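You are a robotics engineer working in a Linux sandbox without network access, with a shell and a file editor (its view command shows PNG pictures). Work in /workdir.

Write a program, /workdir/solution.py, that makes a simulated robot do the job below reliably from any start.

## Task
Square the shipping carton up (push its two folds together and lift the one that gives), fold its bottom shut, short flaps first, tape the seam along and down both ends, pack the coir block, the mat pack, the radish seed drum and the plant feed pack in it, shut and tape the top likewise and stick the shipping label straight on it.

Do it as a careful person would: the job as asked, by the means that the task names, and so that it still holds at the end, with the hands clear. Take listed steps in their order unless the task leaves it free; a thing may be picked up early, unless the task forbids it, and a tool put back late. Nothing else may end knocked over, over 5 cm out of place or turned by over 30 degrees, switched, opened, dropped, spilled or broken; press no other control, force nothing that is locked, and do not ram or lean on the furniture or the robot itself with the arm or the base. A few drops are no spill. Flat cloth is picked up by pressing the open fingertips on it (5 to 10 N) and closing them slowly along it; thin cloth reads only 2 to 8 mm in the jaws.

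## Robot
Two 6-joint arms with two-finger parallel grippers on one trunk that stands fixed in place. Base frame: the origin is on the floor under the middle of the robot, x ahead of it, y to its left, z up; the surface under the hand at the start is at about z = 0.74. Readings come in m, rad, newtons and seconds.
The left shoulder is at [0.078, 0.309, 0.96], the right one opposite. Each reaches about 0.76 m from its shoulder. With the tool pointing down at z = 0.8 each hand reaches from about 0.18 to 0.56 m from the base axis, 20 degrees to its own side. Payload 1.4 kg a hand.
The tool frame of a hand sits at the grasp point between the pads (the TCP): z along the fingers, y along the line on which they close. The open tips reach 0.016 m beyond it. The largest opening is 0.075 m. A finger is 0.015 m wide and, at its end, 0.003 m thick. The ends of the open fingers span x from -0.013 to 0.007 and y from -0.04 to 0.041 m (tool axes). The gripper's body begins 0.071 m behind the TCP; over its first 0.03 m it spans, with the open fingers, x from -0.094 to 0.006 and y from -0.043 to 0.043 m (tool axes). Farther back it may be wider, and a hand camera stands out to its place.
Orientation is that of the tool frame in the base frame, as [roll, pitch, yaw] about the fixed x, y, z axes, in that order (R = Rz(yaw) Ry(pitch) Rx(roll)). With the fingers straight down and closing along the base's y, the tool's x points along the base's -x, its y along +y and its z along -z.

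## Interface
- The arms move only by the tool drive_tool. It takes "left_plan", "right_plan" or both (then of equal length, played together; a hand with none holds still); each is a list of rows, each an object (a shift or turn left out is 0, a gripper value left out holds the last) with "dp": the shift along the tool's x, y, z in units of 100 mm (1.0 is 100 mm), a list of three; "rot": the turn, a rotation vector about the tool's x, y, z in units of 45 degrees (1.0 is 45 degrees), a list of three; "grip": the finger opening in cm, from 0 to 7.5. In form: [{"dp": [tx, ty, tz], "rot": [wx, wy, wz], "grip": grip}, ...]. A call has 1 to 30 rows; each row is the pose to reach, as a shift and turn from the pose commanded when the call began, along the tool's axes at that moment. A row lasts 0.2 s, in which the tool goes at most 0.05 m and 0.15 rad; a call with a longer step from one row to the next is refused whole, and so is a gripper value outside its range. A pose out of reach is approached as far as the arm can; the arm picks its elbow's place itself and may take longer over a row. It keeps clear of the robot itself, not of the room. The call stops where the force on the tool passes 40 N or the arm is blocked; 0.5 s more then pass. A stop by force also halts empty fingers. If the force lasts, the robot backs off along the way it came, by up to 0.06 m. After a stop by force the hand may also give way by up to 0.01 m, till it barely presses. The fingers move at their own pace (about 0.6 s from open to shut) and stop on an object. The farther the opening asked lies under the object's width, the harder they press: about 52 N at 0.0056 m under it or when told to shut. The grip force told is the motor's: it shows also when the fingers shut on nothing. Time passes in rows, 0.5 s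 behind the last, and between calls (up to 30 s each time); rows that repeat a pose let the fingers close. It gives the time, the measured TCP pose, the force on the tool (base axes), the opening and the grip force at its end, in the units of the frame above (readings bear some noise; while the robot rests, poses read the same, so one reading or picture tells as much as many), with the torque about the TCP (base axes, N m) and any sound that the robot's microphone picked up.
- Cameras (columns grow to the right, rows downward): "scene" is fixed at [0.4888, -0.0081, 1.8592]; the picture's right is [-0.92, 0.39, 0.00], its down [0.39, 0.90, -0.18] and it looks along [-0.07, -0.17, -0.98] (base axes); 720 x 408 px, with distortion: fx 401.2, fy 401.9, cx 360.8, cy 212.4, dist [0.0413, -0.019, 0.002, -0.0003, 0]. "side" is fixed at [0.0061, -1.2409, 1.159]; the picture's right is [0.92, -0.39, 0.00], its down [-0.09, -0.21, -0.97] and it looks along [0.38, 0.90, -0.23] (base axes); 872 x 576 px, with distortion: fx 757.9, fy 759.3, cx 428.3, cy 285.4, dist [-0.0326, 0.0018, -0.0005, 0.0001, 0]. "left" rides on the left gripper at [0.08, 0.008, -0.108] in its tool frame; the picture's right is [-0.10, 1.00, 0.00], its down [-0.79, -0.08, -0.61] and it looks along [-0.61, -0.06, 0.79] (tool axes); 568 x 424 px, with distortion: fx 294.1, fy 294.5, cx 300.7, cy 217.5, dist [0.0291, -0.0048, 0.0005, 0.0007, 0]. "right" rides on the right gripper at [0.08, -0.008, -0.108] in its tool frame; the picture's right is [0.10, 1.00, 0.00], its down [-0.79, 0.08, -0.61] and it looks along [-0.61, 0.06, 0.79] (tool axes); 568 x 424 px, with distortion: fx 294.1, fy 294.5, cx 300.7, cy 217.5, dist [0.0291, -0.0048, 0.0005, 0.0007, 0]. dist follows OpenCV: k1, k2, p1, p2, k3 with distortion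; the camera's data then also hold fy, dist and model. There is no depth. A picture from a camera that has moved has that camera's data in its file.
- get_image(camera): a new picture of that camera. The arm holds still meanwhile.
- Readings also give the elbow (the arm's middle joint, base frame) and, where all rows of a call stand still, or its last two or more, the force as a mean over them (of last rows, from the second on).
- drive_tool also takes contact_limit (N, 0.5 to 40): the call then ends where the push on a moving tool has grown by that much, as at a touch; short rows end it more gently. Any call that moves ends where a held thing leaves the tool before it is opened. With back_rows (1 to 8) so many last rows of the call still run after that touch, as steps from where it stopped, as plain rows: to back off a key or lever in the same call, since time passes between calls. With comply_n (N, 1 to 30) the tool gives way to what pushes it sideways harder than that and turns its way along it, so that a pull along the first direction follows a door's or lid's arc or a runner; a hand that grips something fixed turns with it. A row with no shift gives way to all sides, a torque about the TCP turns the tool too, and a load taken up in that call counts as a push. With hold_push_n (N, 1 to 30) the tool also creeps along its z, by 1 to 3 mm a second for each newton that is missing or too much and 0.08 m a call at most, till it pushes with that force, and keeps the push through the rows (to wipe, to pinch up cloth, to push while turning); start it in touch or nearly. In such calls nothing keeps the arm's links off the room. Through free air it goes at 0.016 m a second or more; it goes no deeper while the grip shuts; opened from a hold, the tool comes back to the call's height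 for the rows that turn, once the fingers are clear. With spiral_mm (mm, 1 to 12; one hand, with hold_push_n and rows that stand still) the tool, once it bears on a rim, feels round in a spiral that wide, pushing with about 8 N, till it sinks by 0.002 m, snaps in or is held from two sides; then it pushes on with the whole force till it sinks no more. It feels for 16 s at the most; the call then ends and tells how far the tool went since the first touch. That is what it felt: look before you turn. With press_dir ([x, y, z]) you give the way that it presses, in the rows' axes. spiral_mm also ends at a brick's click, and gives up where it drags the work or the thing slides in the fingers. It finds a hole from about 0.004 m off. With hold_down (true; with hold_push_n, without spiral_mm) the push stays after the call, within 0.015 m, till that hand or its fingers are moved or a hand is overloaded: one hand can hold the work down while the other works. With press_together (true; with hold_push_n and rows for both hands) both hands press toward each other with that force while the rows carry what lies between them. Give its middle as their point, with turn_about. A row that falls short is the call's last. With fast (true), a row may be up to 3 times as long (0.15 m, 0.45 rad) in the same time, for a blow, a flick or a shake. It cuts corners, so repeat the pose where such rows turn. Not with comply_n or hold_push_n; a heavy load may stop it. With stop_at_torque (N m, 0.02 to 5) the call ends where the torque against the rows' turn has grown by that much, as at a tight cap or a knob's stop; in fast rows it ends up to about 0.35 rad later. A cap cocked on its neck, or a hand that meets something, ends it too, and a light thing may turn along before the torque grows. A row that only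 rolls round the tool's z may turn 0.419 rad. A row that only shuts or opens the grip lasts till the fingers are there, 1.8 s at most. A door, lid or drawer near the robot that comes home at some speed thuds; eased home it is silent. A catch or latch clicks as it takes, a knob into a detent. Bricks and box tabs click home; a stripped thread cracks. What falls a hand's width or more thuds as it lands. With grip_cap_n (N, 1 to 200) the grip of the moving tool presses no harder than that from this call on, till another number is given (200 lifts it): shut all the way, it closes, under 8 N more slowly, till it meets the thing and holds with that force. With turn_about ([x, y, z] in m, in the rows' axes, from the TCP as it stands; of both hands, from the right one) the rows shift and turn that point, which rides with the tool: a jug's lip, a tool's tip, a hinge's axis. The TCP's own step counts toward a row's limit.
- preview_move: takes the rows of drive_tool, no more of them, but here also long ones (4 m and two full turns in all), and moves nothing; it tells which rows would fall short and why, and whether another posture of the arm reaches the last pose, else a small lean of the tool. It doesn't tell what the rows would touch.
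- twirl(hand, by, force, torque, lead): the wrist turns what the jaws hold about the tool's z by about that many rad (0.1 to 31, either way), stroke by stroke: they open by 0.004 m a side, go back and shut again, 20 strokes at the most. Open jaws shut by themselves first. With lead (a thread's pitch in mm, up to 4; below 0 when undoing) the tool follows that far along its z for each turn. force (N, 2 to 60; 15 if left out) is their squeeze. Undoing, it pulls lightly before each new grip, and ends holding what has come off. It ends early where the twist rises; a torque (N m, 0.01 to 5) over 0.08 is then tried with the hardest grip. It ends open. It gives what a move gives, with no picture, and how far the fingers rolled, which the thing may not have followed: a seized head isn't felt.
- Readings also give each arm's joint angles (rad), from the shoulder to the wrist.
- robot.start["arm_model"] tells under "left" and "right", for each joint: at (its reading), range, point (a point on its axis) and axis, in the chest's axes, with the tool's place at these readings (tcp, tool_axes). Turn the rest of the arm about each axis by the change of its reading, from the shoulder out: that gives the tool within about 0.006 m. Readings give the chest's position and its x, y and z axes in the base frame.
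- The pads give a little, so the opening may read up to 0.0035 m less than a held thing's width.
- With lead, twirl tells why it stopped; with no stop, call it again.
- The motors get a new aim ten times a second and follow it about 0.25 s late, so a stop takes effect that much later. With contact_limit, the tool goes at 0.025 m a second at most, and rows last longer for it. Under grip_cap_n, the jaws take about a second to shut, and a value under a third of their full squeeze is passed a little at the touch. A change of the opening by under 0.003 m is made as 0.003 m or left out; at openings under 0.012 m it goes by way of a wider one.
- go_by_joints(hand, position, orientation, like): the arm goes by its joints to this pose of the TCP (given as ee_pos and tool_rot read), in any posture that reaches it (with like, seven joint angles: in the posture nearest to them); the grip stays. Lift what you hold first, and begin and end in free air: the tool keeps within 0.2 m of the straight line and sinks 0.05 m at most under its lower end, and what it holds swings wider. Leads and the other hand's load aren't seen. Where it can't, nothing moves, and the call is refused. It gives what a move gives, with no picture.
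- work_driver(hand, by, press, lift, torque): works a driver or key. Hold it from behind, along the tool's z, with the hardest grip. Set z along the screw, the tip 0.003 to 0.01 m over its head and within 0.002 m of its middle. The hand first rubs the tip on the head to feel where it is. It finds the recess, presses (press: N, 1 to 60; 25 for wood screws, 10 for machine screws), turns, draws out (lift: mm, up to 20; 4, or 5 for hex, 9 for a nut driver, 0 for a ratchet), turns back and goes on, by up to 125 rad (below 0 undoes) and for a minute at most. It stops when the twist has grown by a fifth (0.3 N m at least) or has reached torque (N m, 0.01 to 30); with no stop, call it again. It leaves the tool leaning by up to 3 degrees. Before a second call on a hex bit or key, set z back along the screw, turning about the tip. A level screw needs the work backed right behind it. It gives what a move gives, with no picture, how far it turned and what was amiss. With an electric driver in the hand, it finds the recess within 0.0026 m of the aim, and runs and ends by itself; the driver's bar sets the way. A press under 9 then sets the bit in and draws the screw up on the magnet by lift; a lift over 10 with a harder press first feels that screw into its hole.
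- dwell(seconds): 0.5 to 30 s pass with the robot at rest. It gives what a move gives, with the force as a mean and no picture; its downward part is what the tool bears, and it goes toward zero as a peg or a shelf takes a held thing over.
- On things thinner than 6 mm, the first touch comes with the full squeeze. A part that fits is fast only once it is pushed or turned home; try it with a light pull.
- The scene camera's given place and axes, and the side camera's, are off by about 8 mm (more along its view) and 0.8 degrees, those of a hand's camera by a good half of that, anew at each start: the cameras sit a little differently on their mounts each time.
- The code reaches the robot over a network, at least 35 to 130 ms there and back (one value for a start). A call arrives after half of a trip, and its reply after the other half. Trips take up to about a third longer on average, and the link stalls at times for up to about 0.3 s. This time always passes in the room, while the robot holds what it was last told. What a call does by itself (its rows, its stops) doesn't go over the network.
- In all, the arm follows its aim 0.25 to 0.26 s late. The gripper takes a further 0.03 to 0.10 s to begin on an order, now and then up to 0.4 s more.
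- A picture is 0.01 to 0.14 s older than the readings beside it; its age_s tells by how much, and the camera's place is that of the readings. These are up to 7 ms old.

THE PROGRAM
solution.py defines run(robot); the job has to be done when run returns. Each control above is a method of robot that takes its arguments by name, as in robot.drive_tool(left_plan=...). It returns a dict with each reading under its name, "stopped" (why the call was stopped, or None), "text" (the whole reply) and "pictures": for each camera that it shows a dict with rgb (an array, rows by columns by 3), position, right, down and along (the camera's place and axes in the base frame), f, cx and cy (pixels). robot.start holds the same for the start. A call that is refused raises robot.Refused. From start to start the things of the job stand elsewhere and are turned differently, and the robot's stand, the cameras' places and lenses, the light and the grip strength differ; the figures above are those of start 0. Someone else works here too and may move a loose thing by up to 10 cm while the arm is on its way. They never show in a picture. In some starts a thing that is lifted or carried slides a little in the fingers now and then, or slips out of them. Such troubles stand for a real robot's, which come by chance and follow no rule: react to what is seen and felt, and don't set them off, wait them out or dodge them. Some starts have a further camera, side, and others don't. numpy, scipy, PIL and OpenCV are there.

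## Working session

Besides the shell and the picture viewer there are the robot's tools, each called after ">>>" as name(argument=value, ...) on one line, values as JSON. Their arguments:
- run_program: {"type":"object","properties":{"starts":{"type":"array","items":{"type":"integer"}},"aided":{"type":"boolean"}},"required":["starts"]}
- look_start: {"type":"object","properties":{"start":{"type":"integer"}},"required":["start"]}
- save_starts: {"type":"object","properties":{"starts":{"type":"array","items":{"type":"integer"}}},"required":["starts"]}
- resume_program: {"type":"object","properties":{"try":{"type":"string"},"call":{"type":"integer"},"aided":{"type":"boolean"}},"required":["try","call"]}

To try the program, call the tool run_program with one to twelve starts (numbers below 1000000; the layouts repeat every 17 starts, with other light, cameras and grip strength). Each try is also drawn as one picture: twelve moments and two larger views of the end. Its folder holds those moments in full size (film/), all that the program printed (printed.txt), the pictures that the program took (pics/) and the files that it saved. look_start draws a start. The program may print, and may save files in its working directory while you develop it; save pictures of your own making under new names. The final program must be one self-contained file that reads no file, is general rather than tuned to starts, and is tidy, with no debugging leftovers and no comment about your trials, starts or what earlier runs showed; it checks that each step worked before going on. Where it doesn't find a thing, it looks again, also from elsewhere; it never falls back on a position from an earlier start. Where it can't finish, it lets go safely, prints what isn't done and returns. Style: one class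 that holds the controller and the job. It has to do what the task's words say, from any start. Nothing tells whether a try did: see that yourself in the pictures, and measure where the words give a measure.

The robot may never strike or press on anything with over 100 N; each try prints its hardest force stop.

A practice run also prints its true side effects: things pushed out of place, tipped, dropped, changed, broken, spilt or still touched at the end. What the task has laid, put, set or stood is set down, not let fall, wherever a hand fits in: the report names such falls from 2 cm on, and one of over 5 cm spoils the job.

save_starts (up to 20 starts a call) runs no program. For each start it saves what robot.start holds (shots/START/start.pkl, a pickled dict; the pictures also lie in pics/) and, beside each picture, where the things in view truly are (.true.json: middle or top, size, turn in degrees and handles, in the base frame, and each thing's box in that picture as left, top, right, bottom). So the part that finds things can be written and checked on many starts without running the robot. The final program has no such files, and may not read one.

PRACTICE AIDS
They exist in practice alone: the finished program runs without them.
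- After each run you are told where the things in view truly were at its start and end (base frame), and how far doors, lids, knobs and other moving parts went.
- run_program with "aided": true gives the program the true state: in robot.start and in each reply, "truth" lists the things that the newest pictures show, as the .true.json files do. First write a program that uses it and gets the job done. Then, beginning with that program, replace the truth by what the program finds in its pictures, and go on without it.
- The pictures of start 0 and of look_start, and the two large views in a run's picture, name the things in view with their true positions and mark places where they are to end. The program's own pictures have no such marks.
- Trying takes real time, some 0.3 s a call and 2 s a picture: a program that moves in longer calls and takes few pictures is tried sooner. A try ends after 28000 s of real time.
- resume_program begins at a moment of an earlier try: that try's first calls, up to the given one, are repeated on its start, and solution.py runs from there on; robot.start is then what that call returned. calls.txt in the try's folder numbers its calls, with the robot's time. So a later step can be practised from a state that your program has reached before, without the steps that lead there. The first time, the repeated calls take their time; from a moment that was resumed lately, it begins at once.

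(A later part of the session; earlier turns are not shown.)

View /workdir/v/a.png

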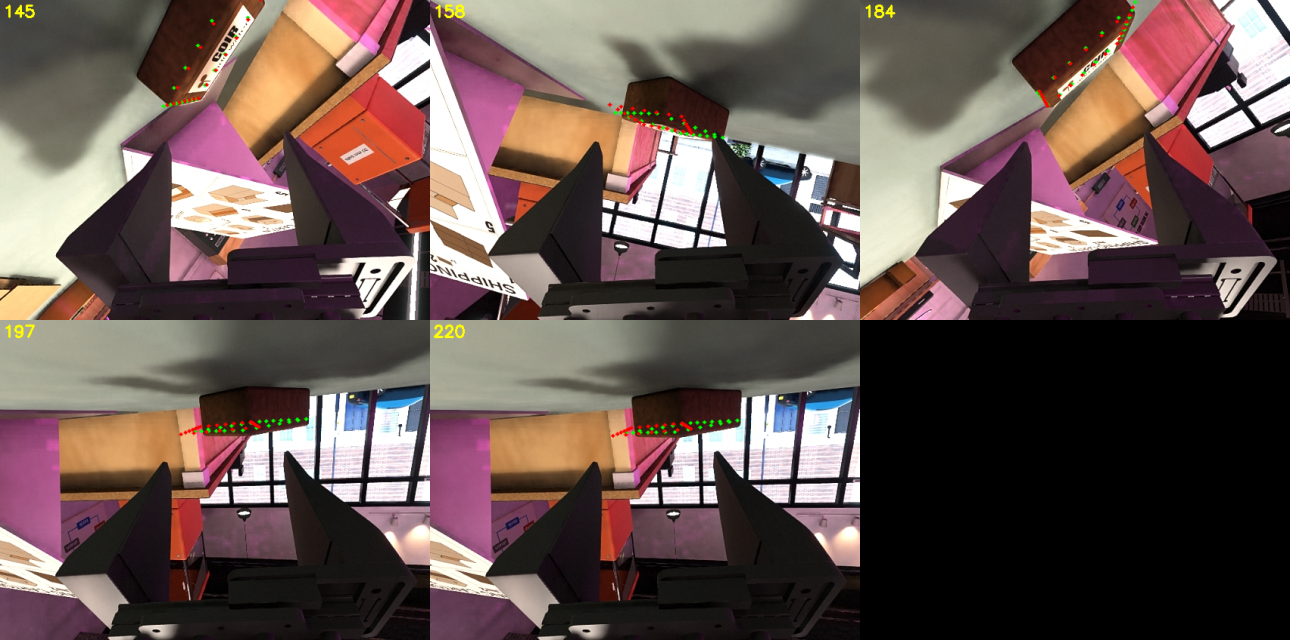

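```bash
cd /workdir; cat > b.py <<'E'
from off import *
def trace2(view, good):
    boxes = solid(good)
    if is_round(good):
        boxes = [Box(boxes[0].centre, boxes[0].half * (0.98, 0.26, 1), rot(Z, angle)) for angle in range(0, 180, 30)]
    which, local, normal = outline(view, boxes, 0.004)
    points, best = spots(boxes, which, local) - good.p, np.zeros(4)
    for step, count in ((vec(0.002, 0.002, 0.0015, 4), (10, 10, 6, 2)), (vec(0.0006, 0.0006, 0.0005, 1), (4, 4, 3, 3))):
        moves = best + step * np.column_stack(grid(*[range(-n, n + 1) for n in count]))
        pixels = project(view, (good.p + moves[:, :3])[:, None] + points @ rot(Z, -moves[:, 3]))
        outer, inner = (sample(view.tints, pixels + side * normal) for side in (1.5, -1.5))
        shown = sample(view.open, pixels + 3 * normal)
        score = (np.tanh(norm(outer - inner) ** 2 / 0.025) * shown).sum(1) / np.maximum(shown.sum(1), 0.6 * len(points))
        best = moves[score.argmax()]
    return changed(good, p=good.p + best[:3], R=rot(Z, best[3]) @ good.R, score=score.max())
import re
for r in ('081_start6','081_start15','077_start1','081_start4','081_start2'):
  V=views(r)
  for f,f2 in zip(V,V[1:]):
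    n,n2=[int(x.split('view')[1][:4]) for x in (f,f2)]
    if n2!=n+1 or 'scene' not in f2 or n>260: continue
    s,v=load(f)
    for k in GOODS:
        g=s.things.get(k); t=true_thing(s.T,k)
        if g is None or norm(v.p-g.p)>.26: continue
        o=''
        for fn in (trace,trace2):
            t0=time.time(); a=fn(v,g); o+=f' | {a.score:.2f} {mm(a.p-t.p)} {time.time()-t0:.1f}s'
        print(r,n,k[:4],'steep %.2f'%-unit(g.p-v.p)[2],'was',mm(g.p-t.p),o)
E
python3 b.py; cat src/30_control.py
```

```text
081_start6 82 radi steep 0.93 was -2,2,-1  | 0.97 0,1,-1 0.1s | 0.99 -2,4,-9 0.5s
081_start6 103 mat  steep 0.49 was 4,1,-1  | 0.98 2,2,-1 0.1s | 1.00 2,1,-2 0.3s
081_start6 119 radi steep 0.91 was -11,29,-1  | 0.04 -11,46,-1 0.1s | 0.04 -14,46,10 0.4s
081_start6 124 radi steep 0.44 was -11,29,-1  | 0.00 -34,7,-1 0.1s | 0.00 -33,7,-11 0.4s
081_start6 124 plan steep 0.45 was 0,-2,-1  | 1.00 7,6,-1 0.0s | 1.00 3,3,2 0.2s
081_start6 140 radi steep 0.91 was -12,24,-1  | 0.05 -8,42,-1 0.1s | 0.06 3,41,9 0.4s
081_start6 145 coir steep 0.46 was 6,-3,-1  | 0.94 15,-9,-1 0.1s | 0.99 8,-3,2 0.3s
081_start6 153 radi steep 0.91 was -12,24,-1  | 0.05 -12,44,-1 0.1s | 0.05 -15,45,1 0.4s
081_start6 158 coir steep 0.28 was -1,-13,-1  | 0.75 18,2,-1 0.1s | 0.74 21,1,0 0.3s
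081_start6 184 coir steep 0.37 was 6,-4,-1  | 0.86 20,-13,-1 0.1s | 1.00 7,-4,4 0.3s
081_start6 184 mat  steep 0.30 was 0,2,-1  | 0.00 -23,-21,-1 0.1s | 0.00 -22,-20,-11 0.3s
081_start6 197 coir steep 0.11 was -2,-26,-1  | 0.44 -25,-4,-1 0.0s | 0.86 20,-7,5 0.1s
081_start6 197 mat  steep 0.08 was 0,2,-1  | 0.00 -23,-21,-1 0.1s | 0.00 -22,-20,-11 0.3s
081_start6 215 radi steep 0.87 was -12,24,-1  | 0.02 9,46,-1 0.1s | 0.03 10,46,5 0.4s
081_start6 220 coir steep 0.11 was -2,-26,-1  | 0.48 -25,-9,-1 0.0s | 0.86 18,-4,5 0.2s
081_start6 220 mat  steep 0.08 was 0,2,-1  | 0.00 -23,-21,-1 0.1s | 0.00 -22,-20,-11 0.4s
081_start6 235 radi steep 0.89 was -12,24,-1  | 0.04 -2,47,-1 0.1s | 0.04 4,45,-10 0.4s
081_start6 257 radi steep 0.90 was -12,24,-1  | 0.04 -1,44,-1 0.1s | 0.04 -4,46,-1 0.4s
081_start15 81 mat  steep 0.85 was 5,-1,0  | 1.00 2,1,0 0.1s | 1.00 4,1,-3 0.3s
081_start15 102 coir steep 0.50 was 6,-1,0  | 0.97 4,-1,0 0.1s | 1.00 6,-4,-2 0.4s
081_start15 102 mat  steep 0.64 was 3,2,0  | 0.00 -20,-21,0 0.1s | 0.00 -19,-20,-10 0.3s
081_start15 125 radi steep 0.41 was -3,-3,0  | 0.99 10,-10,0 0.1s | 0.99 9,-9,0 0.4s
081_start15 145 radi steep 0.40 was 10,-10,0  | 0.99 9,-6,0 0.1s | 0.99 8,-5,1 0.4s
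081_start15 145 plan steep 0.31 was 0,-2,0  | 1.00 5,-4,0 0.0s | 1.00 8,-7,0 0.2s
081_start15 166 plan steep 0.39 was 0,-2,0  | 1.00 14,10,0 0.1s | 1.00 3,3,4 0.2s
081_start15 186 plan steep 0.30 was 14,10,0  | 0.99 11,11,0 0.0s | 1.00 2,4,4 0.2s
081_start15 207 plan steep 0.94 was 17,-3,0  | 0.00 -6,-26,0 0.1s | 0.00 -5,-25,-10 0.2s
081_start15 231 plan steep 0.58 was 17,-3,0  | 0.00 -6,-26,0 0.1s | 0.00 -5,-25,-10 0.2s
081_start15 249 plan steep 0.72 was 17,-3,0  | 0.67 2,-3,0 0.1s | 0.67 9,-8,-9 0.2s
077_start1 83 mat  steep 0.92 was -4,3,1  | 1.00 -1,-1,1 0.1s | 1.00 0,-1,0 0.4s
077_start1 106 coir steep 0.47 was 1,1,1  | 1.00 4,0,1 0.1s | 1.00 4,0,1 0.4s
077_start1 106 radi steep 0.34 was -3,2,1  | 0.00 -25,-21,1 0.1s | 0.00 -25,-21,-9 0.4s
077_start1 129 coir steep 0.45 was 3,-1,1  | 0.77 2,1,1 0.1s | 0.71 9,3,-2 0.3s
077_start1 129 radi steep 0.35 was -3,2,1  | 0.00 -25,-21,1 0.1s | 0.00 -25,-21,-9 0.4s
077_start1 150 radi steep 0.29 was -3,2,1  | 0.95 14,19,1 0.1s | 0.99 7,12,7 0.5s
077_start1 150 plan steep 0.39 was -1,3,1  | 0.90 17,11,1 0.0s | 1.00 5,7,6 0.2s
077_start1 166 plan steep 0.88 was 23,0,1  | 0.00 0,-23,1 0.1s | 0.00 1,-22,-9 0.2s
077_start1 171 radi steep 0.32 was -3,2,1  | 0.85 20,24,1 0.1s | 0.97 7,11,7 0.5s
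077_start1 171 plan steep 0.27 was -4,-3,1  | 0.03 4,-9,1 0.1s | 0.03 -14,-23,-1 0.2s
077_start1 186 plan steep 0.90 was -4,-3,1  | 0.00 -26,-26,1 0.1s | 0.00 -26,-26,-9 0.2s
077_start1 191 radi steep 0.32 was -3,1,1  | 0.82 14,22,1 0.1s | 0.98 6,12,7 0.5s
077_start1 191 plan steep 0.27 was -4,-3,1  | 0.00 -26,-26,1 0.1s | 0.00 -26,-26,-9 0.2s
077_start1 207 plan steep 0.90 was -4,-3,1  | 0.00 -26,-26,1 0.1s | 0.00 -26,-26,-9 0.2s
077_start1 212 plan steep 0.73 was -4,-3,1  | 0.00 -26,-26,1 0.1s | 0.00 -26,-26,-9 0.2s
077_start1 228 plan steep 0.90 was -4,-3,1  | 0.00 -26,-26,1 0.1s | 0.00 -26,-26,-9 0.2s
077_start1 236 radi steep 0.65 was -10,-2,1  | 0.97 3,1,1 0.1s | 0.98 10,-2,-4 0.5s
077_start1 236 plan steep 0.67 was -4,-3,1  | 0.00 -26,-26,1 0.1s | 0.00 -26,-26,-9 0.2s
077_start1 254 radi steep 0.59 was -8,11,1  | 0.91 3,2,1 0.1s | 0.98 11,-1,-3 0.3s
077_start1 254 plan steep 0.68 was -4,-3,1  | 0.00 -26,-26,1 0.1s | 0.00 -26,-26,-9 0.2s
081_start4 82 plan steep 0.93 was -1,16,2  | 1.00 1,2,2 0.0s | 1.00 3,3,-4 0.2s
081_start4 98 plan steep 0.89 was 3,-1,2  | 0.00 -20,-24,2 0.1s | 0.00 -19,-23,-9 0.2s
081_start4 103 mat  steep 0.92 was 55,-81,2  | 0.32 33,-87,2 0.1s | 0.32 39,-78,10 0.4s
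081_start4 118 plan steep 0.87 was 3,-1,2  | 0.00 -20,-24,2 0.1s | 0.00 -19,-23,-9 0.2s
081_start4 123 mat  steep 0.92 was 5,1,2  | 1.00 -3,3,2 0.1s | 1.00 -2,3,0 0.3s
081_start4 139 plan steep 0.87 was 3,-1,2  | 0.00 -20,-24,2 0.1s | 0.00 -19,-23,-9 0.2s
081_start4 144 coir steep 0.55 was 4,3,2  | 0.97 4,6,2 0.1s | 1.00 7,5,-1 0.3s
081_start4 144 mat  steep 0.48 was -2,3,2  | 0.00 -25,-20,2 0.1s | 0.00 -24,-19,-9 0.3s
081_start4 160 plan steep 0.87 was 3,-1,2  | 0.00 -20,-24,2 0.0s | 0.00 -19,-23,-9 0.2s
081_start4 165 radi steep 0.66 was 1,4,2  | 0.99 8,3,2 0.1s | 0.98 10,2,1 0.4s
081_start4 181 plan steep 0.87 was 3,-1,2  | 0.00 -20,-24,2 0.0s | 0.00 -19,-23,-9 0.2s
081_start4 186 plan steep 0.76 was 3,-1,2  | 0.83 0,-3,2 0.0s | 0.86 3,6,-8 0.2s
081_start4 202 plan steep 0.87 was 3,-1,2  | 0.00 -20,-24,2 0.0s | 0.00 -19,-23,-9 0.2s
081_start4 210 plan steep 0.84 was 3,-1,2  | 0.91 3,4,2 0.1s | 0.94 7,0,-7 0.2s
081_start2 81 plan steep 0.94 was 0,1,1  | 1.00 -2,2,1 0.1s | 1.00 -2,2,-3 0.3s
081_start2 102 radi steep 0.94 was -4,2,1  | 0.94 -3,1,1 0.1s | 1.00 -2,4,-8 0.5s
081_start2 123 radi steep 0.92 was 6,-5,1  | 0.83 -2,-3,1 0.1s | 0.88 1,0,-5 0.4s
081_start2 123 plan steep 0.94 was 4,-6,1  | 0.89 -1,-1,1 0.0s | 0.91 1,-3,-4 0.2s
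081_start2 147 radi steep 0.61 was 0,32,1  | 0.00 -22,9,1 0.1s | 0.00 -22,10,-10 0.3s
081_start2 157 radi steep 0.96 was 0,32,1  | 0.09 5,25,1 0.1s | 0.09 2,23,-5 0.5s
081_start2 165 radi steep 0.64 was 0,3,1  | 0.00 -23,-20,1 0.1s | 0.00 -22,-19,-10 0.3s
081_start2 180 plan steep 0.88 was 4,-6,1  | 0.95 1,-1,1 0.1s | 1.00 -1,1,-5 0.2s
081_start2 196 radi steep 0.99 was 0,3,1  | 0.50 -1,2,1 0.1s | 0.50 1,3,-9 0.5s
081_start2 204 radi steep 0.79 was 0,3,1  | 0.00 -23,-20,1 0.1s | 0.00 -22,-19,-10 0.4s
081_start2 222 radi steep 0.83 was 0,3,1  | 0.00 -23,-20,1 0.1s | 0.00 -22,-19,-10 0.4s
081_start2 222 plan steep 0.71 was 4,-6,1  | 0.00 -19,-29,1 0.1s | 0.00 -18,-28,-10 0.2s
081_start2 259 mat  steep 0.82 was -1,3,1  | 0.00 -24,-20,1 0.1s | 0.00 -23,-20,-10 0.3s


# ---------------------------------------------------------------- the robot and its job

class Packer:
    """The controller of both arms, and the job."""

    def __init__(self, robot):
        self.robot = robot
        self.reading = robot.start
        self.rehearsal = None
        self.arms = {}
        for hand in SIDE:
            self.arms[hand] = Record(
                q=self.joints(hand), command=self.read_pose(hand), in_step=True, lag=FRICTION_LAG.copy(),
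                slack=np.zeros(6), bias=np.zeros(6), error=np.zeros(13), grip=robot.start[hand + "_finger_gap"],
                push=ZERO, contact=TIP, load=None, weight=0.0, weight_at=ZERO, held=np.zeros((0, 4)))
        self.table, self.table_z = None, 0.74
        self.things, self.zones = {}, {}
        self.mounts = {camera: np.zeros(6) for camera in ("left", "right", "scene")}
        self.lenses = {}
        self.first_view = [self.view(camera, robot.start["pictures"][camera]) for camera in self.mounts][-1]
        self.work = self.gun_home = self.missed = self.label = None
        self.heard, self.tape_force = "", 7.5
        self.taped, self.fallen, self.packed, self.tries, self.seed = set(), set(), {}, Counter(), 0

    # ------------------------------------------------------------ readings

    def read_pose(self, hand):
        R = Rotation.from_euler("xyz", self.reading[hand + "_tool_rot"]).as_matrix()
        return np.array(self.reading[hand + "_ee_pos"], float), R

    def joints(self, hand):
        return self.arms[hand].q if self.rehearsal else inverse(*self.read_pose(hand), hand)[0]

    def pose(self, hand):
        """Where the tool is."""
        return Way(*true_forward(self.joints(hand), hand, self.arms[hand].error))

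    def tip(self, hand):
        pose = self.pose(hand)
        return pose.p + pose.R @ TIP

    def aim(self, hand):
        """Where the tool was last told to be."""
        arm = self.arms[hand]
        return Way(*true_forward(arm.q, hand, arm.error), arm.grip, arm.push)

    def gap(self, hand):
        return self.arms[hand].grip if self.rehearsal else self.reading[hand + "_finger_gap"]

    # ------------------------------------------------------------ motion

    def spring_offset(self, hand, q, push):
        """How far the soft joints must be driven past q to bear the load and give the push."""
        arm = self.arms[hand]
        torque = joint_torques(q, hand, arm.weight_at, arm.weight * Z) if arm.weight else 0
        return (torque + (joint_torques(q, hand, arm.contact, push) if np.any(push) else 0)) / STIFFNESS

    def move(self, speed=0.12, joints=False, hold=0, **ways):
        """Moves one or both hands through their ways, in straight lines or by the joints."""
        ways = {hand: way if isinstance(way, list) else [way] for hand, way in ways.items()}
        legs = max(map(len, ways.values()))
        for hand, given in ways.items():
            ways[hand] = [self.aim(hand)]
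            for way in given + given[-1:] * (legs - len(given)):
                ways[hand].append(way if way.grip is not None else way._replace(grip=ways[hand][-1].grip))

        def state(hand, at):
            leg, error = min(int(at), legs - 1), self.arms[hand].error
            (a, b), part = ways[hand][leg:leg + 2], at - leg
            if joints:
                q, room = true_inverse(b.p, b.R, hand, error)
                first = true_inverse(a.p, a.R, hand, error)[0] if leg else self.arms[hand].q
                q = first + part * (q - first)
            else:
                q, room = true_inverse(a.p + part * (b.p - a.p), a.R @ spin(part * unspin(a.R.T @ b.R)), hand, error)
            if room < -0.03:
                raise Trouble(f"the {hand} hand cannot reach that far")
            return q, a.grip + part * (b.grip - a.grip), a.push + part * (b.push - a.push)

        if self.rehearsal:
            return self.imagine({hand: [state(hand, leg + 1) for leg in range(legs)] for hand in ways})
        marks, spans = np.linspace(0, legs, 4 * legs + 1), 0.01
        for hand in ways:
            q = np.array([q + self.spring_offset(hand, q, push) / 2 for q, _, push in (state(hand, m) for m in marks)])
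            p, R = forward(q, hand)
            turns = np.maximum(norm(unspin(np.swapaxes(R[:-1], 1, 2) @ R[1:])), np.abs(np.diff(q, axis=0)).max(1) / 1.5)
            spans = np.maximum(spans, np.maximum(norm(np.diff(p, axis=0)) / speed, turns / min(0.62, 0.2 + 3 * speed)))
        times = np.r_[0, np.cumsum(spans)]
        pace = np.r_[0.6, np.ones(max(0, int(np.ceil(times[-1] / 0.2 - 1.6)))), 0.7, 0.3, np.zeros(hold)]
        steps = np.interp(np.cumsum(pace) / pace.sum() * times[-1], times, marks)
        self.play({hand: [state(hand, at) for at in steps] for hand in ways})

    def play(self, states, **options):
        """Drives through rows of (joint angles, grip, push), leading each joint by its friction."""
        if self.rehearsal:
            return self.imagine(states)
        paths = {hand: [] for hand in states}
        for row in zip(*states.values()):
            ends, cuts = {}, 1
            for hand, (q, grip, push) in zip(states, row):
                arm = self.arms[hand]
                arm.slack = np.clip(arm.slack + np.clip((q - arm.q) / (0.15 * DEG), -1.2, 1.2), -1, 1)
                arm.bias = arm.bias * np.exp(-np.abs(q - arm.q).max() / 0.3)
                lead = q + arm.slack * arm.lag + arm.bias + self.spring_offset(hand, q, push)
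                p, R = forward(np.clip(lead, Q_LOW + vec(0, 0, 0.3, 0, 0, 0) + 0.01, Q_HIGH - 0.01), hand)
                p0, R0 = (paths[hand] or [arm.command])[-1][:2]
                turn = unspin(R0.T @ R)
                ends[hand] = p0, R0, p - p0, turn, None if grip == arm.grip and not options else grip
                cuts = max(cuts, int(max(norm(p - p0) / 0.049, norm(turn) / 0.146)) + 1)
                arm.q, arm.grip, arm.push = q, grip, push
            for hand, (p, R, shift, turn, grip) in ends.items():
                paths[hand] += [(p + shift * k / cuts, R @ spin(turn * k / cuts), grip) for k in range(1, cuts + 1)]
        count = max(map(len, paths.values()))
        for chunk in np.array_split(np.arange(count), -(-count // 30)):
            self.send({hand: [path[k] for k in chunk] for hand, path in paths.items()}, options)

    def send(self, paths, options):
        plans = {}
        for hand, path in paths.items():
            p0, R0 = self.arms[hand].command
            plans[hand + "_plan"] = [
                {"dp": (R0.T @ (p - p0) * 10).tolist(), "rot": (unspin(R0.T @ R) / (45 * DEG)).tolist(),
                 **({} if grip is None else {"grip": float(np.clip(100 * grip, 0, 7.5))})} for p, R, grip in path]
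        try:
            self.reading = self.robot.drive_tool(**plans, **options)
        except self.robot.Refused as refusal:
            raise Trouble(f"a move was refused: {refusal}") from None
        self.heard += str(self.reading.get("heard", ""))
        fault = self.reading["stopped"] or next((key for key in self.reading if "out of reach" in key), None)
        for hand, path in paths.items():
            self.arms[hand].command = path[-1][:2]
        if not fault:
            return
        for hand, arm in self.arms.items():
            stopped = hand in paths or f"({hand} hand)" in fault
            arm.in_step = stopped and "measured one" in fault
            if stopped:
                arm.command, arm.q = self.read_pose(hand), self.joints(hand)
                arm.slack, arm.bias, arm.push = np.zeros(6), np.zeros(6), ZERO
        raise Trouble(f"a move was cut short: {fault}")

    def resync(self, hand):
        """After a stop, makes the robot's commanded pose a known one again. Needs free air."""
        arm = self.arms[hand]
        p, R = forward(arm.q, hand)
        try:
            self.reading = self.robot.go_by_joints(hand=hand, position=p.tolist(), like=np.insert(arm.q, 2, 0).tolist(),
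                                                   orientation=Rotation.from_matrix(R).as_euler("xyz").tolist())
        except self.robot.Refused:
            return
        arm.command, arm.in_step = (p, R), not self.reading["stopped"]

    def settle(self, *hands):
        """Takes out what the joints of free hands still lag behind."""
        for hand in hands:
            arm = self.arms[hand]
            miss = arm.q - self.joints(hand)
            way = np.sign(miss) * (np.abs(miss) > 0.12 * DEG)
            arm.bias = arm.bias + miss * (way * arm.slack > 0.9)
            arm.slack = np.where(way != 0, way, arm.slack)
        self.play({hand: [(self.arms[hand].q, self.arms[hand].grip, self.arms[hand].push)] * 2 for hand in hands})

    def shift(self, hand, by, speed=0.12, push=ZERO, grip=None):
        aim = self.aim(hand)
        self.move(speed, **{hand: Way(aim.p + by, aim.R, grip, push)})

    def set_grip(self, hand, opening, force=200):
        """Opens or shuts the fingers; whether they then hold something is for the caller to check."""
        arm = self.arms[hand]
        with suppress(Trouble):
            self.play({hand: [(arm.q, opening, arm.push)]}, grip_cap_n=force)

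    def wait(self, seconds):
        if not self.rehearsal:
            self.reading = self.robot.dwell(seconds=seconds)

    # ------------------------------------------------------------ planning

    def rehearse(self, steps, choice, cost=0.0):
        """Goes through steps in thought, on a table without the goods. Tells how awkward they are and what they sweep."""
        twin = copy(self)
        twin.arms, twin.things = deepcopy(self.arms), {name: thing for name, thing in self.things.items() if name not in GOODS}
        twin.rehearsal = run = Record(room=1, gap=1, apart=1, balls=[], boxes=[], carton=self.things["carton"], choice=choice)
        steps(twin, choice)
        balls = np.vstack(run.balls)
        lack = np.maximum(1 - vec(run.room / 0.15, run.gap / 0.015, run.apart / 0.015), 0)
        return changed(run, cost=cost + 5 * lack @ lack, balls=balls[balls[:, 2] - balls[:, 3] < self.table_z + 0.08])

    def imagine(self, states):
        run = self.rehearsal
        for hand, rows in states.items():
            arm = self.arms[hand]
            q = np.array([row[0] for row in rows])
            arm.q, arm.grip, arm.push = rows[-1]
            balls = self.balls(hand, q)
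            run.room = min(run.room, true_inverse(*true_forward(q, hand, arm.error), hand, arm.error)[1].min())
            run.gap = min(run.gap, self.clearance(hand, balls, ignore=("table", "carton", "gun", "arm")).min())
            run.balls.append(balls.reshape(-1, 4))
        run.apart = min(run.apart, ball_gap(self.balls("left"), self.balls("right")))
        self.imagine_carton()

    def imagine_carton(self):
        run, carton = self.rehearsal, self.things["carton"]
        if carton is run.carton:
            return
        run.carton, boxes = carton, solid(carton)
        points = np.vstack([lattice(box, 5) for box in boxes])
        run.gap = min(run.gap, self.inside_table(carton.p) - 0.05 - 0.03 * abs(carton.R[2, 1]) + max(points[:, 2].min() - self.table_z, 0),
                      *[box_distance(points, box).min() for box in ROBOT_BODY + solid(self.things["feeder"]) + solid(self.things["leaflet"])])
        run.boxes += boxes

    def note(self, name, *stages):
        """Keeps track of the poses that a thing goes through."""
        for stage in stages:
            self.things[name] = stage
            if self.rehearsal:
                self.imagine_carton()

    def zone_gap(self, points):
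        """How far points are from what the steps to come will sweep."""
        gap = np.ones(points.shape[:-1])
        for zone in self.zones.values():
            for box in zone.boxes:
                gap = np.minimum(gap, box_distance(points, box))
            for ball in zone.balls:
                gap = np.minimum(gap, norm(points - ball[:3]) - ball[3])
        return gap

    def free_room(self, points, ignore):
        boxes = [box for name, thing in self.things.items() if name not in ignore for box in solid(thing)]
        return np.min([self.zone_gap(points), self.inside_table(points), *[box_distance(points, box) for box in boxes]], 0)

    def inside_table(self, points):
        return (TABLE / 2 - np.abs((points - self.table.p) @ self.table.R)[..., :2]).min(-1)

    def balls(self, hand, q=None, grip=None):
        """Balls that fill an arm and what it holds; those of the fingers and of the held thing come last."""
        arm = self.arms[hand]
        local = link_balls(hand, self.gap(hand) if grip is None else grip)
        local[-1] = np.vstack([local[-1], arm.held])
        parts = []
        q = inverse(*true_forward(arm.q if q is None else q, hand, arm.error), hand)[0]
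        for (origin, R), part in zip(links(q, hand), local):
            centres = origin[..., None, :] + part[:, :3] @ np.swapaxes(R, -1, -2)
            parts.append(np.concatenate([centres, np.broadcast_to(part[:, 3:], centres[..., :1].shape)], -1))
        return np.concatenate(parts, -2)

    def clearance(self, hand, balls, touch=(), ignore=(), extra=()):
        """Gap to the surroundings. The fingers and what they hold may meet the things named in touch."""
        centres, radii = balls[..., :3], balls[..., 3]
        blunt = balls.shape[-2] - FINGER_BALLS - len(self.arms[hand].held)
        gaps = [(box_distance(centres[..., 5:, :], box) - radii[..., 5:]).min(-1) - 0.005 for box in ROBOT_BODY]
        if "table" not in ignore:
            gaps.append((centres[..., 2] - radii - self.table_z)[..., :blunt if "table" in touch else None].min(-1) + 0.005)
        solids = [(box, name in touch) for name, thing in self.things.items() if name not in ignore
                  for box in solid(thing)] + [(box, True) for box in extra]
        for box, touched in solids:
            some = slice(5, blunt if touched else None)
            gaps.append((box_distance(centres[..., some, :], box) - radii[..., some]).min(-1))
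        if "arm" not in ignore:
            gaps.append(ball_gap(balls, self.balls(OTHER[hand])) - 0.01)
        return np.min(gaps, 0)

    def rate(self, hand, p, R, grip=0.0, cost=0.0, touch=(), ignore=(), extra=None, ample=0.03, spare=0.3):
        """Costs of candidate runs of tool poses (candidates by steps); extra holds further boxes for each step."""
        p, R = np.broadcast_to(p, R.shape[:-1]), R
        q, room = true_inverse(p, R, hand, self.arms[hand].error)
        room = room.min(1) - (np.abs(np.diff(q, axis=1)).max((1, 2), initial=0) > 1.5)
        cost = cost + 4 * np.maximum(1 - room / spare, 0) ** 2
        keep = np.flatnonzero(room > 0.03)
        if not len(keep):
            raise Trouble(f"no pose of the {hand} hand reaches there")
        keep = keep[np.argsort(cost[keep])[:600]]
        balls = self.balls(hand, q[keep], grip)
        if extra is None:
            gap = self.clearance(hand, balls, touch, ignore).min(1)
        else:
            gap = np.min([self.clearance(hand, balls[:, k], touch, ignore, more) for k, more in enumerate(extra)], 0)
        cost = cost[keep] + 6 * np.maximum(1 - gap / ample, 0) ** 2
        return [Record(index=keep[k], cost=cost[k], gap=gap[k], room=room[keep[k]], balls=balls[k],
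                       ways=[Way(*pose) for pose in zip(p[keep[k]], R[keep[k]])]) for k in np.argsort(cost)[:60]]

    def easer(self, hand, ways, pitches, skews=(0,), tilts=(0,)):
        """A function that turns poses about the fingertips, as little as the arm needs to get through the given ones."""
        skew, tilt, pitch = grid(skews, tilts, pitches)
        before, after = rot(Z, skew), rot(X, tilt) @ rot(Y, pitch)
        R = before[:, None] @ np.array([way.R for way in ways]) @ after[:, None]
        k = self.rate(hand, np.array([way.p + way.R @ TIP for way in ways]) - R @ TIP, R, ways[0].grip,
                      (skew ** 2 + tilt ** 2 + pitch ** 2 / 2) / 20 ** 2, ignore=("table", "carton", "arm"), ample=0.02, spare=0.2)[0].index
        return lambda way: by_tip(way.p + way.R @ TIP, before[k] @ way.R @ after[k], way.grip, way.push)

    def route(self, hand, goal, grip):
        """Joint angles on a clear way to the goal."""
        start, random = self.arms[hand].q, np.random.default_rng(self.seed)
        ends = self.clearance(hand, self.balls(hand, np.array([start, goal]), grip))

        def clear(q, want):
            need = np.minimum(*(gap - 0.004 + want * norm(q - end) for gap, end in zip(ends, (start, goal))))
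            return self.clearance(hand, self.balls(hand, q, grip)) > np.minimum(need, want)

        def passable(a, b, want):
            return clear(np.linspace(a, b, 4 + int(np.abs(b - a).max() / 0.07)), want).all()

        for want in (0.03, 0.02, 0.008):
            if passable(start, goal, want):
                return [goal]
            vias = start + random.uniform(-0.4, 1.4, (500, 1)).clip(0, 1) * (goal - start)
            vias = vias + random.uniform(0.08, 0.6, (500, 1)) * random.normal(vec(0, -0.9, 0, 0, 0, 0), 0.8, (500, 6))
            vias = np.clip(vias, Q_LOW + vec(0.1, 0.1, 0.5, 0.1, 0.1, 0.1), Q_HIGH - 0.1)
            p, R = forward(vias, hand)
            vias = vias[(p[:, 0] > 0.05) & (np.abs(p[:, 1]) < 0.75) & (p[:, 2] < 1.35) & (norm(inverse(p, R, hand)[0] - vias) < 0.01)]
            nodes = np.vstack([start, goal, vias[clear(vias, want)][:150]])
            lengths, checked = norm((nodes[:, None] - nodes) * vec(1, 1, 1, 0.7, 0.7, 0.7)) + 0.2, set()
            for _ in range(400):
                before, path = dijkstra(lengths, indices=1, return_predecessors=True)[1], [0]
                while path[-1] > 1 or len(path) == 1:
                    path.append(before[path[-1]])
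                if path[-1] < 0:
                    break
                for a, b in sorted(set(zip(path, path[1:])) - checked, key=min):
                    if not passable(nodes[a], nodes[b], want):
                        lengths[a, b] = lengths[b, a] = np.inf
                        break
                    checked.add((a, b))
                else:
                    return list(nodes[path[1:]])
        raise Trouble(f"no clear way for the {hand} hand")

    def travel(self, **goals):
        """Brings one hand, or one after the other, through free air to a pose."""
        for hand, goal in goals.items():
            arm = self.arms[hand]
            q, room = true_inverse(goal.p, goal.R, hand, arm.error)
            if room < 0:
                raise Trouble(f"the {hand} hand cannot reach that far")
            if not arm.in_step:
                self.resync(hand)
            route = [q] if self.rehearsal else self.route(hand, q, max(self.gap(hand), goal.grip or 0))
            ways = [Way(*true_forward(via, hand, arm.error)) for via in route[:-1]] + [goal]
            self.move(0.21, joints=True, **{hand: ways})

    def make_way(self, hand, balls):
        if ball_gap(self.balls(hand), balls).min() < 0.08:
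            self.stow(hand, outward=20)

    def stow(self, *hands, outward=75):
        """Folds arms away to their sides."""
        for hand in hands:
            q = vec(-outward * DEG, -0.35, 2.0, 0.9, np.pi / 2, 0)
            if np.abs(q - self.arms[hand].q).max() > 0.05:
                self.travel(**{hand: Way(*true_forward(q, hand, self.arms[hand].error))})
```

```bash
cd /workdir; python3 - <<'E'
from ed import *
sub("""    points, best = spots(boxes, which, local) - good.p, ZERO
    for step, count in ((vec(0.0015, 0.0015, 3), (14, 14, 4)), (vec(0.0004, 0.0004, 0.6), (4, 4, 4))):
""","""    points, best, grazing = spots(boxes, which, local) - good.p, np.zeros(4), int(unit(view.p - good.p)[2] < 0.55)
    for step, count in ((vec(0.0015, 0.0015, 0.0015, 3), (14, 14, 5 * grazing, 4)), (vec(0.0004, 0.0004, 0.0004, 0.6), (4, 4, 3 * grazing, 4))):
""")
sub("(good.p + moves * (1, 1, 0))[:, None] + points @ rot(Z, -moves[:, 2]))","(good.p + moves[:, :3])[:, None] + points @ rot(Z, -moves[:, 3]))")
sub("p=good.p + best * (1, 1, 0), R=rot(Z, best[2]) @ good.R","p=good.p + best[:3], R=rot(Z, best[3]) @ good.R")
put('swing','''    def swing(self, name, hand, outward):
        """Leads one end of an oblong that lies far off and crosswise round toward the hand, by the fingertips' friction."""
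        good = self.things[name]
        along = good.R[:, 0] * np.sign(good.R[:, 0] @ outward)
        sense = np.sign(np.cross(along, outward)[2])
        first = good.p - good.size[0] / 2 * along - 0.008 * outward + 0.018 * Z
        arc = first + np.cumsum(vec(0.006, 0.02, 0.02, 0.02, 0.02, 0.02)[:, None] * (rot(Z, -sense * vec(0, 50, 46, 38, 28, 16)) @ along), 0)
        tips = np.vstack([first - 0.02 * along + 0.04 * Z - 0.03 * outward, first - 0.015 * along, arc, arc[-1] + 0.03 * (Z - outward)])
        tilt, skew, roll = (a[:, None] for a in grid(range(30, 71, 4), range(15, 46, 5), (-40, 0, 40)))
        way = heading(tips - arm_foot(hand)) - sense * skew
        R = leaning(way, tilt, way + roll)
        best = self.rate(hand, tips - R @ TIP, R, 0, (((45 - skew) / 25) ** 2 + (roll / 80) ** 2)[:, 0], ("table",), (name, "arm"), ample=0.015, spare=0.2)[0]
        log('   swing', tilt[best.index], skew[best.index], roll[best.index], best.room, best.gap)
        self.make_way(OTHER[hand], best.balls)
        self.travel(**{hand: best.ways[0]._replace(grip=0)})
        shift = self.confirm(name, hand).p - good.p
        self.missed = name
        for way in best.ways[1:]: self.move(0.04, **{hand: way._replace(p=way.p + shift)}); self.pic('left'); log('    tip', self.tip(hand), self.robot.T[name]['centre'], self.robot.T[name]['yaw'], self.robot.T[name]['tilt']) #X
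''')
E
./rs 081_start6 142; echo "STOP='coir'" > stop.py; ./mk - st.py stop.py
```

```text
/workdir/runs/081_start6 call 142
```

>>> resume_program(try="081_start6", call=142, aided=true)

```text
start 6: the program ran to its end; ended at 307 s after 36 calls; force stops 0; side effects: none; picture: runs/082_start6/film.png
truly, at the start (base frame, m): shipping carton middle [0.49, -0.035, 0.749], turned -81.0 degrees; coir block middle [0.769, 0.169, 0.763], turned 71.0 degrees; shipping carton inside top [0.446, -0.042, 0.825], turned -81.0 degrees; mat pack middle [0.384, 0.179, 0.761], turned -22.0 degrees; radish seed drum middle [0.516, -0.323, 0.769], turned 66.0 degrees; plant feed pack middle [0.718, -0.171, 0.768], turned -65.0 degrees; shipping label middle [0.483, 0.238, 0.822], turned -81.0 degrees; shipping carton back bottom flap middle [0.425, -0.197, 0.758], turned to 0.0 degrees (shut 90.0, open 0.0); shipping carton right bottom flap middle [0.434, -0.226, 0.751], turned to -0.0 degrees (shut 90.0, open 0.0); shipping carton front bottom flap middle [0.402, -0.049, 0.749], turned to 0.0 degrees (shut 90.0, open 0.0); shipping carton back wall middle [0.513, -0.184, 0.758], turned to 178.0 degrees (shut 90.0, open 0.0); shipping carton left bottom flap middle [0.402, -0.019, 0.755], turned to 0.0 degrees (shut 90.0, open 0.0); shipping carton right wall middle [0.518, -0.214, 0.751], turned to 2.0 degrees (shut 90.0, open 0.0); shipping carton left wall middle [0.486, -0.006, 0.755], turned to 2.0 degrees (shut 90.0, open 0.0); shipping carton back top flap middle [0.601, -0.17, 0.758], turned to 0.0 degrees (shut 90.0, open 0.0); shipping carton right top flap middle [0.602, -0.2, 0.751], turned to -0.0 degrees (shut 90.0, open 0.0)
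truly, at the end (base frame, m): shipping carton middle [0.49, -0.035, 0.749], turned -81.0 degrees; coir block middle [0.782, 0.206, 0.763], turned 67.0 degrees; shipping carton inside top [0.446, -0.042, 0.825], turned -81.0 degrees; mat pack middle [0.4, 0.373, 0.761], turned 13.0 degrees; radish seed drum middle [0.446, -0.418, 0.769], turned -60.0 degrees; plant feed pack middle [0.438, -0.493, 0.768], turned -116.0 degrees; shipping label middle [0.483, 0.238, 0.822], turned -81.0 degrees; label feeder middle [0.509, 0.243, 0.784], turned -81.0 degrees; shipping carton left top flap middle [0.569, 0.007, 0.755], turned to 0.0 degrees (shut 90.0, open 0.0); shipping carton left wall middle [0.486, -0.006, 0.755], turned to 2.0 degrees (shut 90.0, open 0.0); shipping carton front top flap middle [0.578, -0.022, 0.749], turned to 0.0 degrees (shut 90.0, open 0.0); shipping carton left bottom flap middle [0.402, -0.019, 0.755], turned to 0.0 degrees (shut 90.0, open 0.0); shipping carton front bottom flap middle [0.402, -0.049, 0.749], turned to 0.0 degrees (shut 90.0, open 0.0); shipping carton back top flap middle [0.601, -0.17, 0.758], turned to 0.0 degrees (shut 90.0, open 0.0); shipping carton back wall middle [0.513, -0.184, 0.758], turned to 178.0 degrees (shut 90.0, open 0.0)
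truly, parts that move: shipping carton back bottom flap turns from 90 (shut) to 0 (open) degrees: 0 at the start, 0 to 0 on the way, 0 at the end; shipping carton right bottom flap turns from 90 (shut) to 0 (open) degrees: -0 at the start, -0 to -0 on the way, -0 at the end; shipping carton front bottom flap turns from 90 (shut) to 0 (open) degrees: 0 at the start, 0 to 0 on the way, 0 at the end; shipping carton back wall turns from 90 (shut) to 0 (open) degrees: 178 at the start, 178 to 178 on the way, 178 at the end; shipping carton left bottom flap turns from 90 (shut) to 0 (open) degrees: 0 at the start, 0 to 0 on the way, 0 at the end; shipping carton right wall turns from 90 (shut) to 0 (open) degrees: 2 at the start, 2 to 2 on the way, 2 at the end; shipping carton left wall turns from 90 (shut) to 0 (open) degrees: 2 at the start, 2 to 2 on the way, 2 at the end; shipping carton back top flap turns from 90 (shut) to 0 (open) degrees: 0 at the start, 0 to 0 on the way, 0 at the end
```

```bash
cd /workdir; ./Q 082 ">> moving the coir" | head -50; grep "spot coir" runs/082*/log.txt
```

```text
>> moving the coir block aside
   swing [54] [15] [40] .065 .007
143 L 705,113,809 e-2,0,0 r1 F-14,4,4 g0
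   confirm coir 1.00/1.0 err 12,-9,1 1
147 L 743,117,787 e3,-7,15 r2 F-16,3,5 g0
    tip [.753,.118,.782] [.772,.171,.763] 73.0 0
149 L 751,137,787 e3,-7,15 r3 F-16,3,5 g0
    tip [.761,.138,.782] [.779,.193,.763] 73.0 0
151 L 749,148,781 e8,-12,10 r4 F16,-5,-3 g0
    tip [.759,.149,.776] [.781,.199,.763] 71.0 0
153 L 731,169,766 e-1,-8,-5 r2 F16,-4,-3 g0
    tip [.741,.171,.761] [.782,.205,.763] 67.0 0
155 L 724,187,766 e-1,-9,-5 r2 F15,-3,-4 g0
    tip [.734,.188,.761] [.782,.206,.763] 67.0 0
157 L 722,207,766 e0,-8,-5 r2 F14,-3,-4 g0
    tip [.732,.209,.761] [.782,.206,.763] 67.0 0
159 L 724,232,766 e0,-3,-5 r1 F13,-3,-4 g0
    tip [.733,.234,.761] [.782,.206,.763] 67.0 0
161 L 692,236,791 e-3,-4,-11 r1 F11,-1,-4 g0
    tip [.701,.239,.785] [.782,.206,.763] 67.0 0
163 L 423,28,913 e-2,1,-4 r1 F0,0,-4 g0
164 R 440,-248,895 e0,0,0 r0 F-10,4,0 g0
   carton .87/381 at 501,-110,754 y-82 w2 0,0,0,0 0,0,0,0 err -1,0,1 max 1
170 L 123,576,1032 e0,0,2 r0 F2,4,4 g0
171 R 145,-552,1015 e0,2,1 r0 F2,-4,4 g0
173 L 558,221,929 e-9,0,-4 r2 F-12,3,-3 g0
== 176 moving the coir block aside
   spot coir 0.84/1.0 err 0,-7,-1 -0
   spot coir 0.84/1.0 err 0,-7,-1 -1
   spot coir 0.82/1.0 err 0,-7,-1 -0
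```

```bash
cd /workdir; ./Q 077_start6 ">> moving the coir" | head -14; echo; head -40 runs/078_start6/log.txt | grep -v "   spot" | cut -c1-170; grep -n "def lay_out" -A32 src/60_carton.py; python3 - <<'E'
from off import *
s=mark('081_start6',142)
for k,t in s.things.items(): print(k,t.p,heading(t.R[:,0]).round())
print(s.table.p,heading(s.table.R[:,0]),GOODS,solid(s.things['leaflet']))
E
```

```text
>> moving the coir block aside
146 L 761,171,824 e-1,1,2 r1 F-16,2,3 g0
   confirm coir .94/1.0 err 3,-11,-2 1
150 L 765,172,791 e3,2,4 r1 F-6,0,12 g0
151 L 699,184,761 e0,0,0 r0 F13,2,-2 g0
    ! stopped : stopped in row 9 (left hand): the force on the tool passed its limit at 68 N 
    ! the left wrist leant on something,up to 41 N : 
TROUBLE a move was cut short: stopped in row 9 (left hand): the force on the tool passed its limit at 68 N 
NEAR recover:2083 {'l:feed': 0}
152 L 699,185,761 e0,0,0 r3 F8,2,-1 g0 R 437,-245,896 e-1,-1,-2 r1 F-4,2,0 g0
    ! the left wrist leant on something,up to 9 N : 
NEAR recover:2086 {'l:feed': 0}
153 L 704,185,768 e5,1,6 r4 F15,2,-6 g14
154 L 705,186,768 e0,0,0 r0 F16,2,-8 g14

4:    def lay_out(self, goal):
5-        """Presses on the flat carton and slides it toward where both hands can square it. A wide turn has to wait till it is there."""
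6-        carton, parts, runs = self.things["carton"], vec(0, 0, 0.25, 0.5, 0.75, 1, 1), {}
7-        turn = wrap(heading(goal.R[:, 0]) - heading(carton.R[:, 0]))
8-        turn *= abs(turn) < 70 or norm(goal.p - carton.p) < 0.1
9-        places = carton.p + parts[:, None] * (goal.p - carton.p)
10-        for hand, side in SIDE.items():
11-            tips = places + 0.1 * side * rot(Z, (parts - 0.5) * turn)[..., 1] + vec(0.042, *[0.007] * 5, 0.042)[:, None] * Z
12-            outward, (tilt, roll) = heading(tips - arm_foot(hand)), grid(range(0, 86, 5), range(-90, 91, 45))
13-            R = leaning(outward, tilt[:, None], outward + roll[:, None])
14-            runs[hand] = self.rate(hand, tips - R @ TIP, R, 0.0, ((tilt - 15) / 40) ** 2 + (roll / 90) ** 2,
15-                                   ("table",), ("carton", "arm"), spare=0.15)[0].ways
16-        self.travel(**{hand: run[0]._replace(grip=0.0) for hand, run in runs.items()})
17-        self.confirm("carton", *SIDE)
18-        self.move(0.05, **{hand: [run[1], run[1]._replace(push=-9 * Z)] for hand, run in runs.items()})
19-        self.move(0.06, **{hand: [b._replace(push=3 * unit(b.p - a.p) - 9 * Z) for a, b in zip(run[1:], run[2:-1])]
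20-                           for hand, run in runs.items()})
21-        self.move(0.06, **{hand: run[-2:] + [self.raised(hand, run[-1], 0.03)] for hand, run in runs.items()})
22-        self.note("carton", *[changed(carton, p=p, R=rot(Z, part * turn) @ carton.R) for p, part in zip(places, parts) if part])
23-
24-    def square_up(self, keen=True):
25-        """Pushes the two folds together, lifts the one that gives, and bends the creases far enough to stay square.
26-
27-        The fold gives most easily to a fingertip at the very crease (keen); the finger's flank needs more force, but less aim.
28-        """
29-        carton = self.things["carton"]
30-        u, yaw, first = carton.R[:, 0], heading(carton.R[:, 0]), float(carton.angle) if carton.angle > 5 else 2
31-        stopper, lifter = ("left", "right") if yaw < 0 else ("right", "left")
32-        fold = vec(*carton.p[:2], self.table_z + CARD) - ((LENGTH + WIDTH * cos(first)) / 2 + 0.01) * u
33-        roll, rest, rise, start = wrap(yaw + 90, 180), fold - 0.003 * u, 0.001 if keen else -0.003, max(first, 34)
34-
35-        def corner(angle):
36-            return fold + (LENGTH + WIDTH * cos(angle)) * u + WIDTH * sin(angle) * Z
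leaflet [ 0.773 -0.148  0.746] 13.0
carton [ 0.501 -0.109  0.753] -81.0
feeder [0.512 0.242 0.746] 9.0
gun [ 0.543 -0.551  0.775] 25.0
coir block [0.775 0.166 0.746] -109.0
radish seed drum [ 0.434 -0.394  0.746] 37.0
mat pack [0.4   0.375 0.746] -168.0
plant feed pack [ 0.45  -0.5    0.746] 63.0
[ 0.692 -0.053  0.746] 9.147862601156595 {'coir block': array([0.085, 0.052, 0.032]), 'mat pack': array([0.095, 0.05 , 0.028]), 'radish seed drum': array([0.05 , 0.05 , 0.044]), 'plant feed pack': array([0.04 , 0.04 , 0.042])} [Box(centre=array([ 0.865, -0.126,  0.878]), half=array([0.163, 0.21 , 0.004]), axes=array([[ 0.558, -0.232, -0.797],
       [ 0.133,  0.973, -0.19 ],
       [ 0.819,  0.   ,  0.574]])), Box(centre=array([ 0.89 , -0.121,  0.786]), half=array([0.075, 0.21 , 0.04 ]), axes=array([[ 0.973, -0.232,  0.   ],
       [ 0.232,  0.973,  0.   ],
       [ 0.   ,  0.   ,  1.   ]]))]head: cannot open 'runs/078_start6/log.txt' for reading: No such file or directory
```

```bash
cd /workdir; cat > j1.py <<'E'
class Dry(Dev):
    def work_on(s):
        name='coir block'; hand='left'
        def tr(): s.pic('scene'); t=s.robot.T[name]; log('    tip', s.tip(hand), t['centre'], t['yaw'], t['tilt'])
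        for N,hd in ((6,-120),(10,-135)):
            g=true_thing(s.robot.T,name); d=rot(Z,hd)[:,0]
            first=g.p+0.032*Z+vec(0.008,-0.005,0)-0.005*d
            tips=np.array([first+0.03*Z,first]+[first+k*0.014*d for k in range(1,5)]+[first+0.056*d+0.03*Z])
            tilt,roll=(a[:,None] for a in grid(range(30,71,3),(0,)))
            way=heading(tips-arm_foot(hand)); R=leaning(way,tilt,way+roll)
            b=s.rate(hand,tips-R@TIP,R,0,0*tilt[:,0],('table',),(name,'arm'),ample=0.015,spare=0.2)[0]; log(tilt[b.index],b.room,b.gap)
            s.travel(left=b.ways[0]._replace(grip=0))
            s.move(0.04,left=[b.ways[1],b.ways[1]._replace(push=-N*Z)]); tr()
            for w in b.ways[2:-1]:
                s.move(0.04,left=w._replace(push=-N*Z+0.4*N*d)); tr()
                if norm((s.tip(hand)-s.robot.T[name]['centre'])[:2])>0.033: break
            s.shift(hand,0.03*Z,0.04); tr()
E
./mk - st.py j1.py
```

```text
(no output)
```

>>> resume_program(try="081_start6", call=142, aided=true)

```text
start 6: the program ran to its end; ended at 289 s after 16 calls; force stops 0; side effects: none; picture: runs/083_start6/film.png
truly, at the start (base frame, m): shipping carton middle [0.49, -0.035, 0.749], turned -81.0 degrees; coir block middle [0.769, 0.169, 0.763], turned 71.0 degrees; shipping carton inside top [0.446, -0.042, 0.825], turned -81.0 degrees; mat pack middle [0.384, 0.179, 0.761], turned -22.0 degrees; radish seed drum middle [0.516, -0.323, 0.769], turned 66.0 degrees; plant feed pack middle [0.718, -0.171, 0.768], turned -65.0 degrees; shipping label middle [0.483, 0.238, 0.822], turned -81.0 degrees; shipping carton back bottom flap middle [0.425, -0.197, 0.758], turned to 0.0 degrees (shut 90.0, open 0.0); shipping carton right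 bottom flap middle [0.434, -0.226, 0.751], turned to -0.0 degrees (shut 90.0, open 0.0); shipping carton front bottom flap middle [0.402, -0.049, 0.749], turned to 0.0 degrees (shut 90.0, open 0.0); shipping carton back wall middle [0.513, -0.184, 0.758], turned to 178.0 degrees (shut 90.0, open 0.0); shipping carton left bottom flap middle [0.402, -0.019, 0.755], turned to 0.0 degrees (shut 90.0, open 0.0); shipping carton right wall middle [0.518, -0.214, 0.751], turned to 2.0 degrees (shut 90.0, open 0.0); shipping carton left wall middle [0.486, -0.006, 0.755], turned to 2.0 degrees (shut 90.0, open 0.0); shipping carton back top flap middle [0.601, -0.17, 0.758], turned to 0.0 degrees (shut 90.0, open 0.0); shipping carton right top flap middle [0.602, -0.2, 0.751], turned to -0.0 degrees (shut 90.0, open 0.0)
truly, at the end (base frame, m): shipping carton middle [0.49, -0.035, 0.749], turned -81.0 degrees; coir block middle [0.769, 0.169, 0.763], turned 71.0 degrees; shipping carton inside top [0.446, -0.042, 0.825], turned -81.0 degrees; mat pack middle [0.4, 0.373, 0.761], turned 13.0 degrees; radish seed drum middle [0.446, -0.418, 0.769], turned -60.0 degrees; plant feed pack middle [0.438, -0.493, 0.768], turned -116.0 degrees; shipping label middle [0.483, 0.238, 0.822], turned -81.0 degrees
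truly, parts that move: shipping carton back bottom flap turns from 90 (shut) to 0 (open) degrees: 0 at the start, 0 to 0 on the way, 0 at the end; shipping carton right bottom flap turns from 90 (shut) to 0 (open) degrees: -0 at the start, -0 to -0 on the way, -0 at the end; shipping carton front bottom flap turns from 90 (shut) to 0 (open) degrees: 0 at the start, 0 to 0 on the way, 0 at the end; shipping carton back wall turns from 90 (shut) to 0 (open) degrees: 178 at the start, 178 to 178 on the way, 178 at the end; shipping carton left bottom flap turns from 90 (shut) to 0 (open) degrees: 0 at the start, 0 to 0 on the way, 0 at the end; shipping carton right wall turns from 90 (shut) to 0 (open) degrees: 2 at the start, 2 to 2 on the way, 2 at the end; shipping carton left wall turns from 90 (shut) to 0 (open) degrees: 2 at the start, 2 to 2 on the way, 2 at the end; shipping carton back top flap turns from 90 (shut) to 0 (open) degrees: 0 at the start, 0 to 0 on the way, 0 at the end
```

```bash
cd /workdir; grep -v "box\|hardest" runs/083*/log.txt | cut -c1-150 | head -50
```

```text
[63] 0.071 0.001
 143 261s L 761,167,810 e-2,-4,-2 r1 F-17,3,4 g0
NEAR work_on:2290 {'l:table': -4}
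 144 264s L 767,169,796 e6,-2,14 r2 F0,1,8 g0
    tip [0.777, 0.167, 0.793] [0.769, 0.169, 0.763] 71.0 0
NEAR work_on:2292 {'l:table': -4}
 146 266s L 762,135,796 e2,-24,14 r4 F-9,3,10 g0
    tip [0.773, 0.132, 0.793] [0.769, 0.169, 0.763] 71.0 0
NEAR work_on:2294 {'l:table': -2}
 148 269s L 754,144,802 e-6,-14,-10 r3 F13,-3,-4 g0
    tip [0.765, 0.142, 0.798] [0.769, 0.169, 0.763] 71.0 0
[63] 0.072 0.001
 150 270s L 760,169,802 e-2,-2,-10 r2 F9,-2,-3 g0
NEAR work_on:2290 {'l:table': -4}
 151 274s L 767,169,793 e4,-2,11 r2 F-4,2,13 g0
    tip [0.778, 0.167, 0.79] [0.769, 0.169, 0.763] 71.0 0
NEAR work_on:2292 {'l:table': -4}
 153 275s L 757,128,792 e-3,-32,10 r5 F10,-2,8 g0
    tip [0.767, 0.125, 0.79] [0.769, 0.169, 0.763] 71.0 0
NEAR work_on:2294 {'l:table': -2}
 155 279s L 753,145,801 e-6,-15,-11 r3 F12,-2,-4 g0
    tip [0.763, 0.142, 0.798] [0.769, 0.169, 0.763] 71.0 0
 157 285s L 123,576,1031 e0,-1,2 r1 F3,4,4 g0
 158 289s R 144,-552,1016 e-1,2,3 r0 F1,-3,4 g0
real 34 cpu 2 clock 288.6
```

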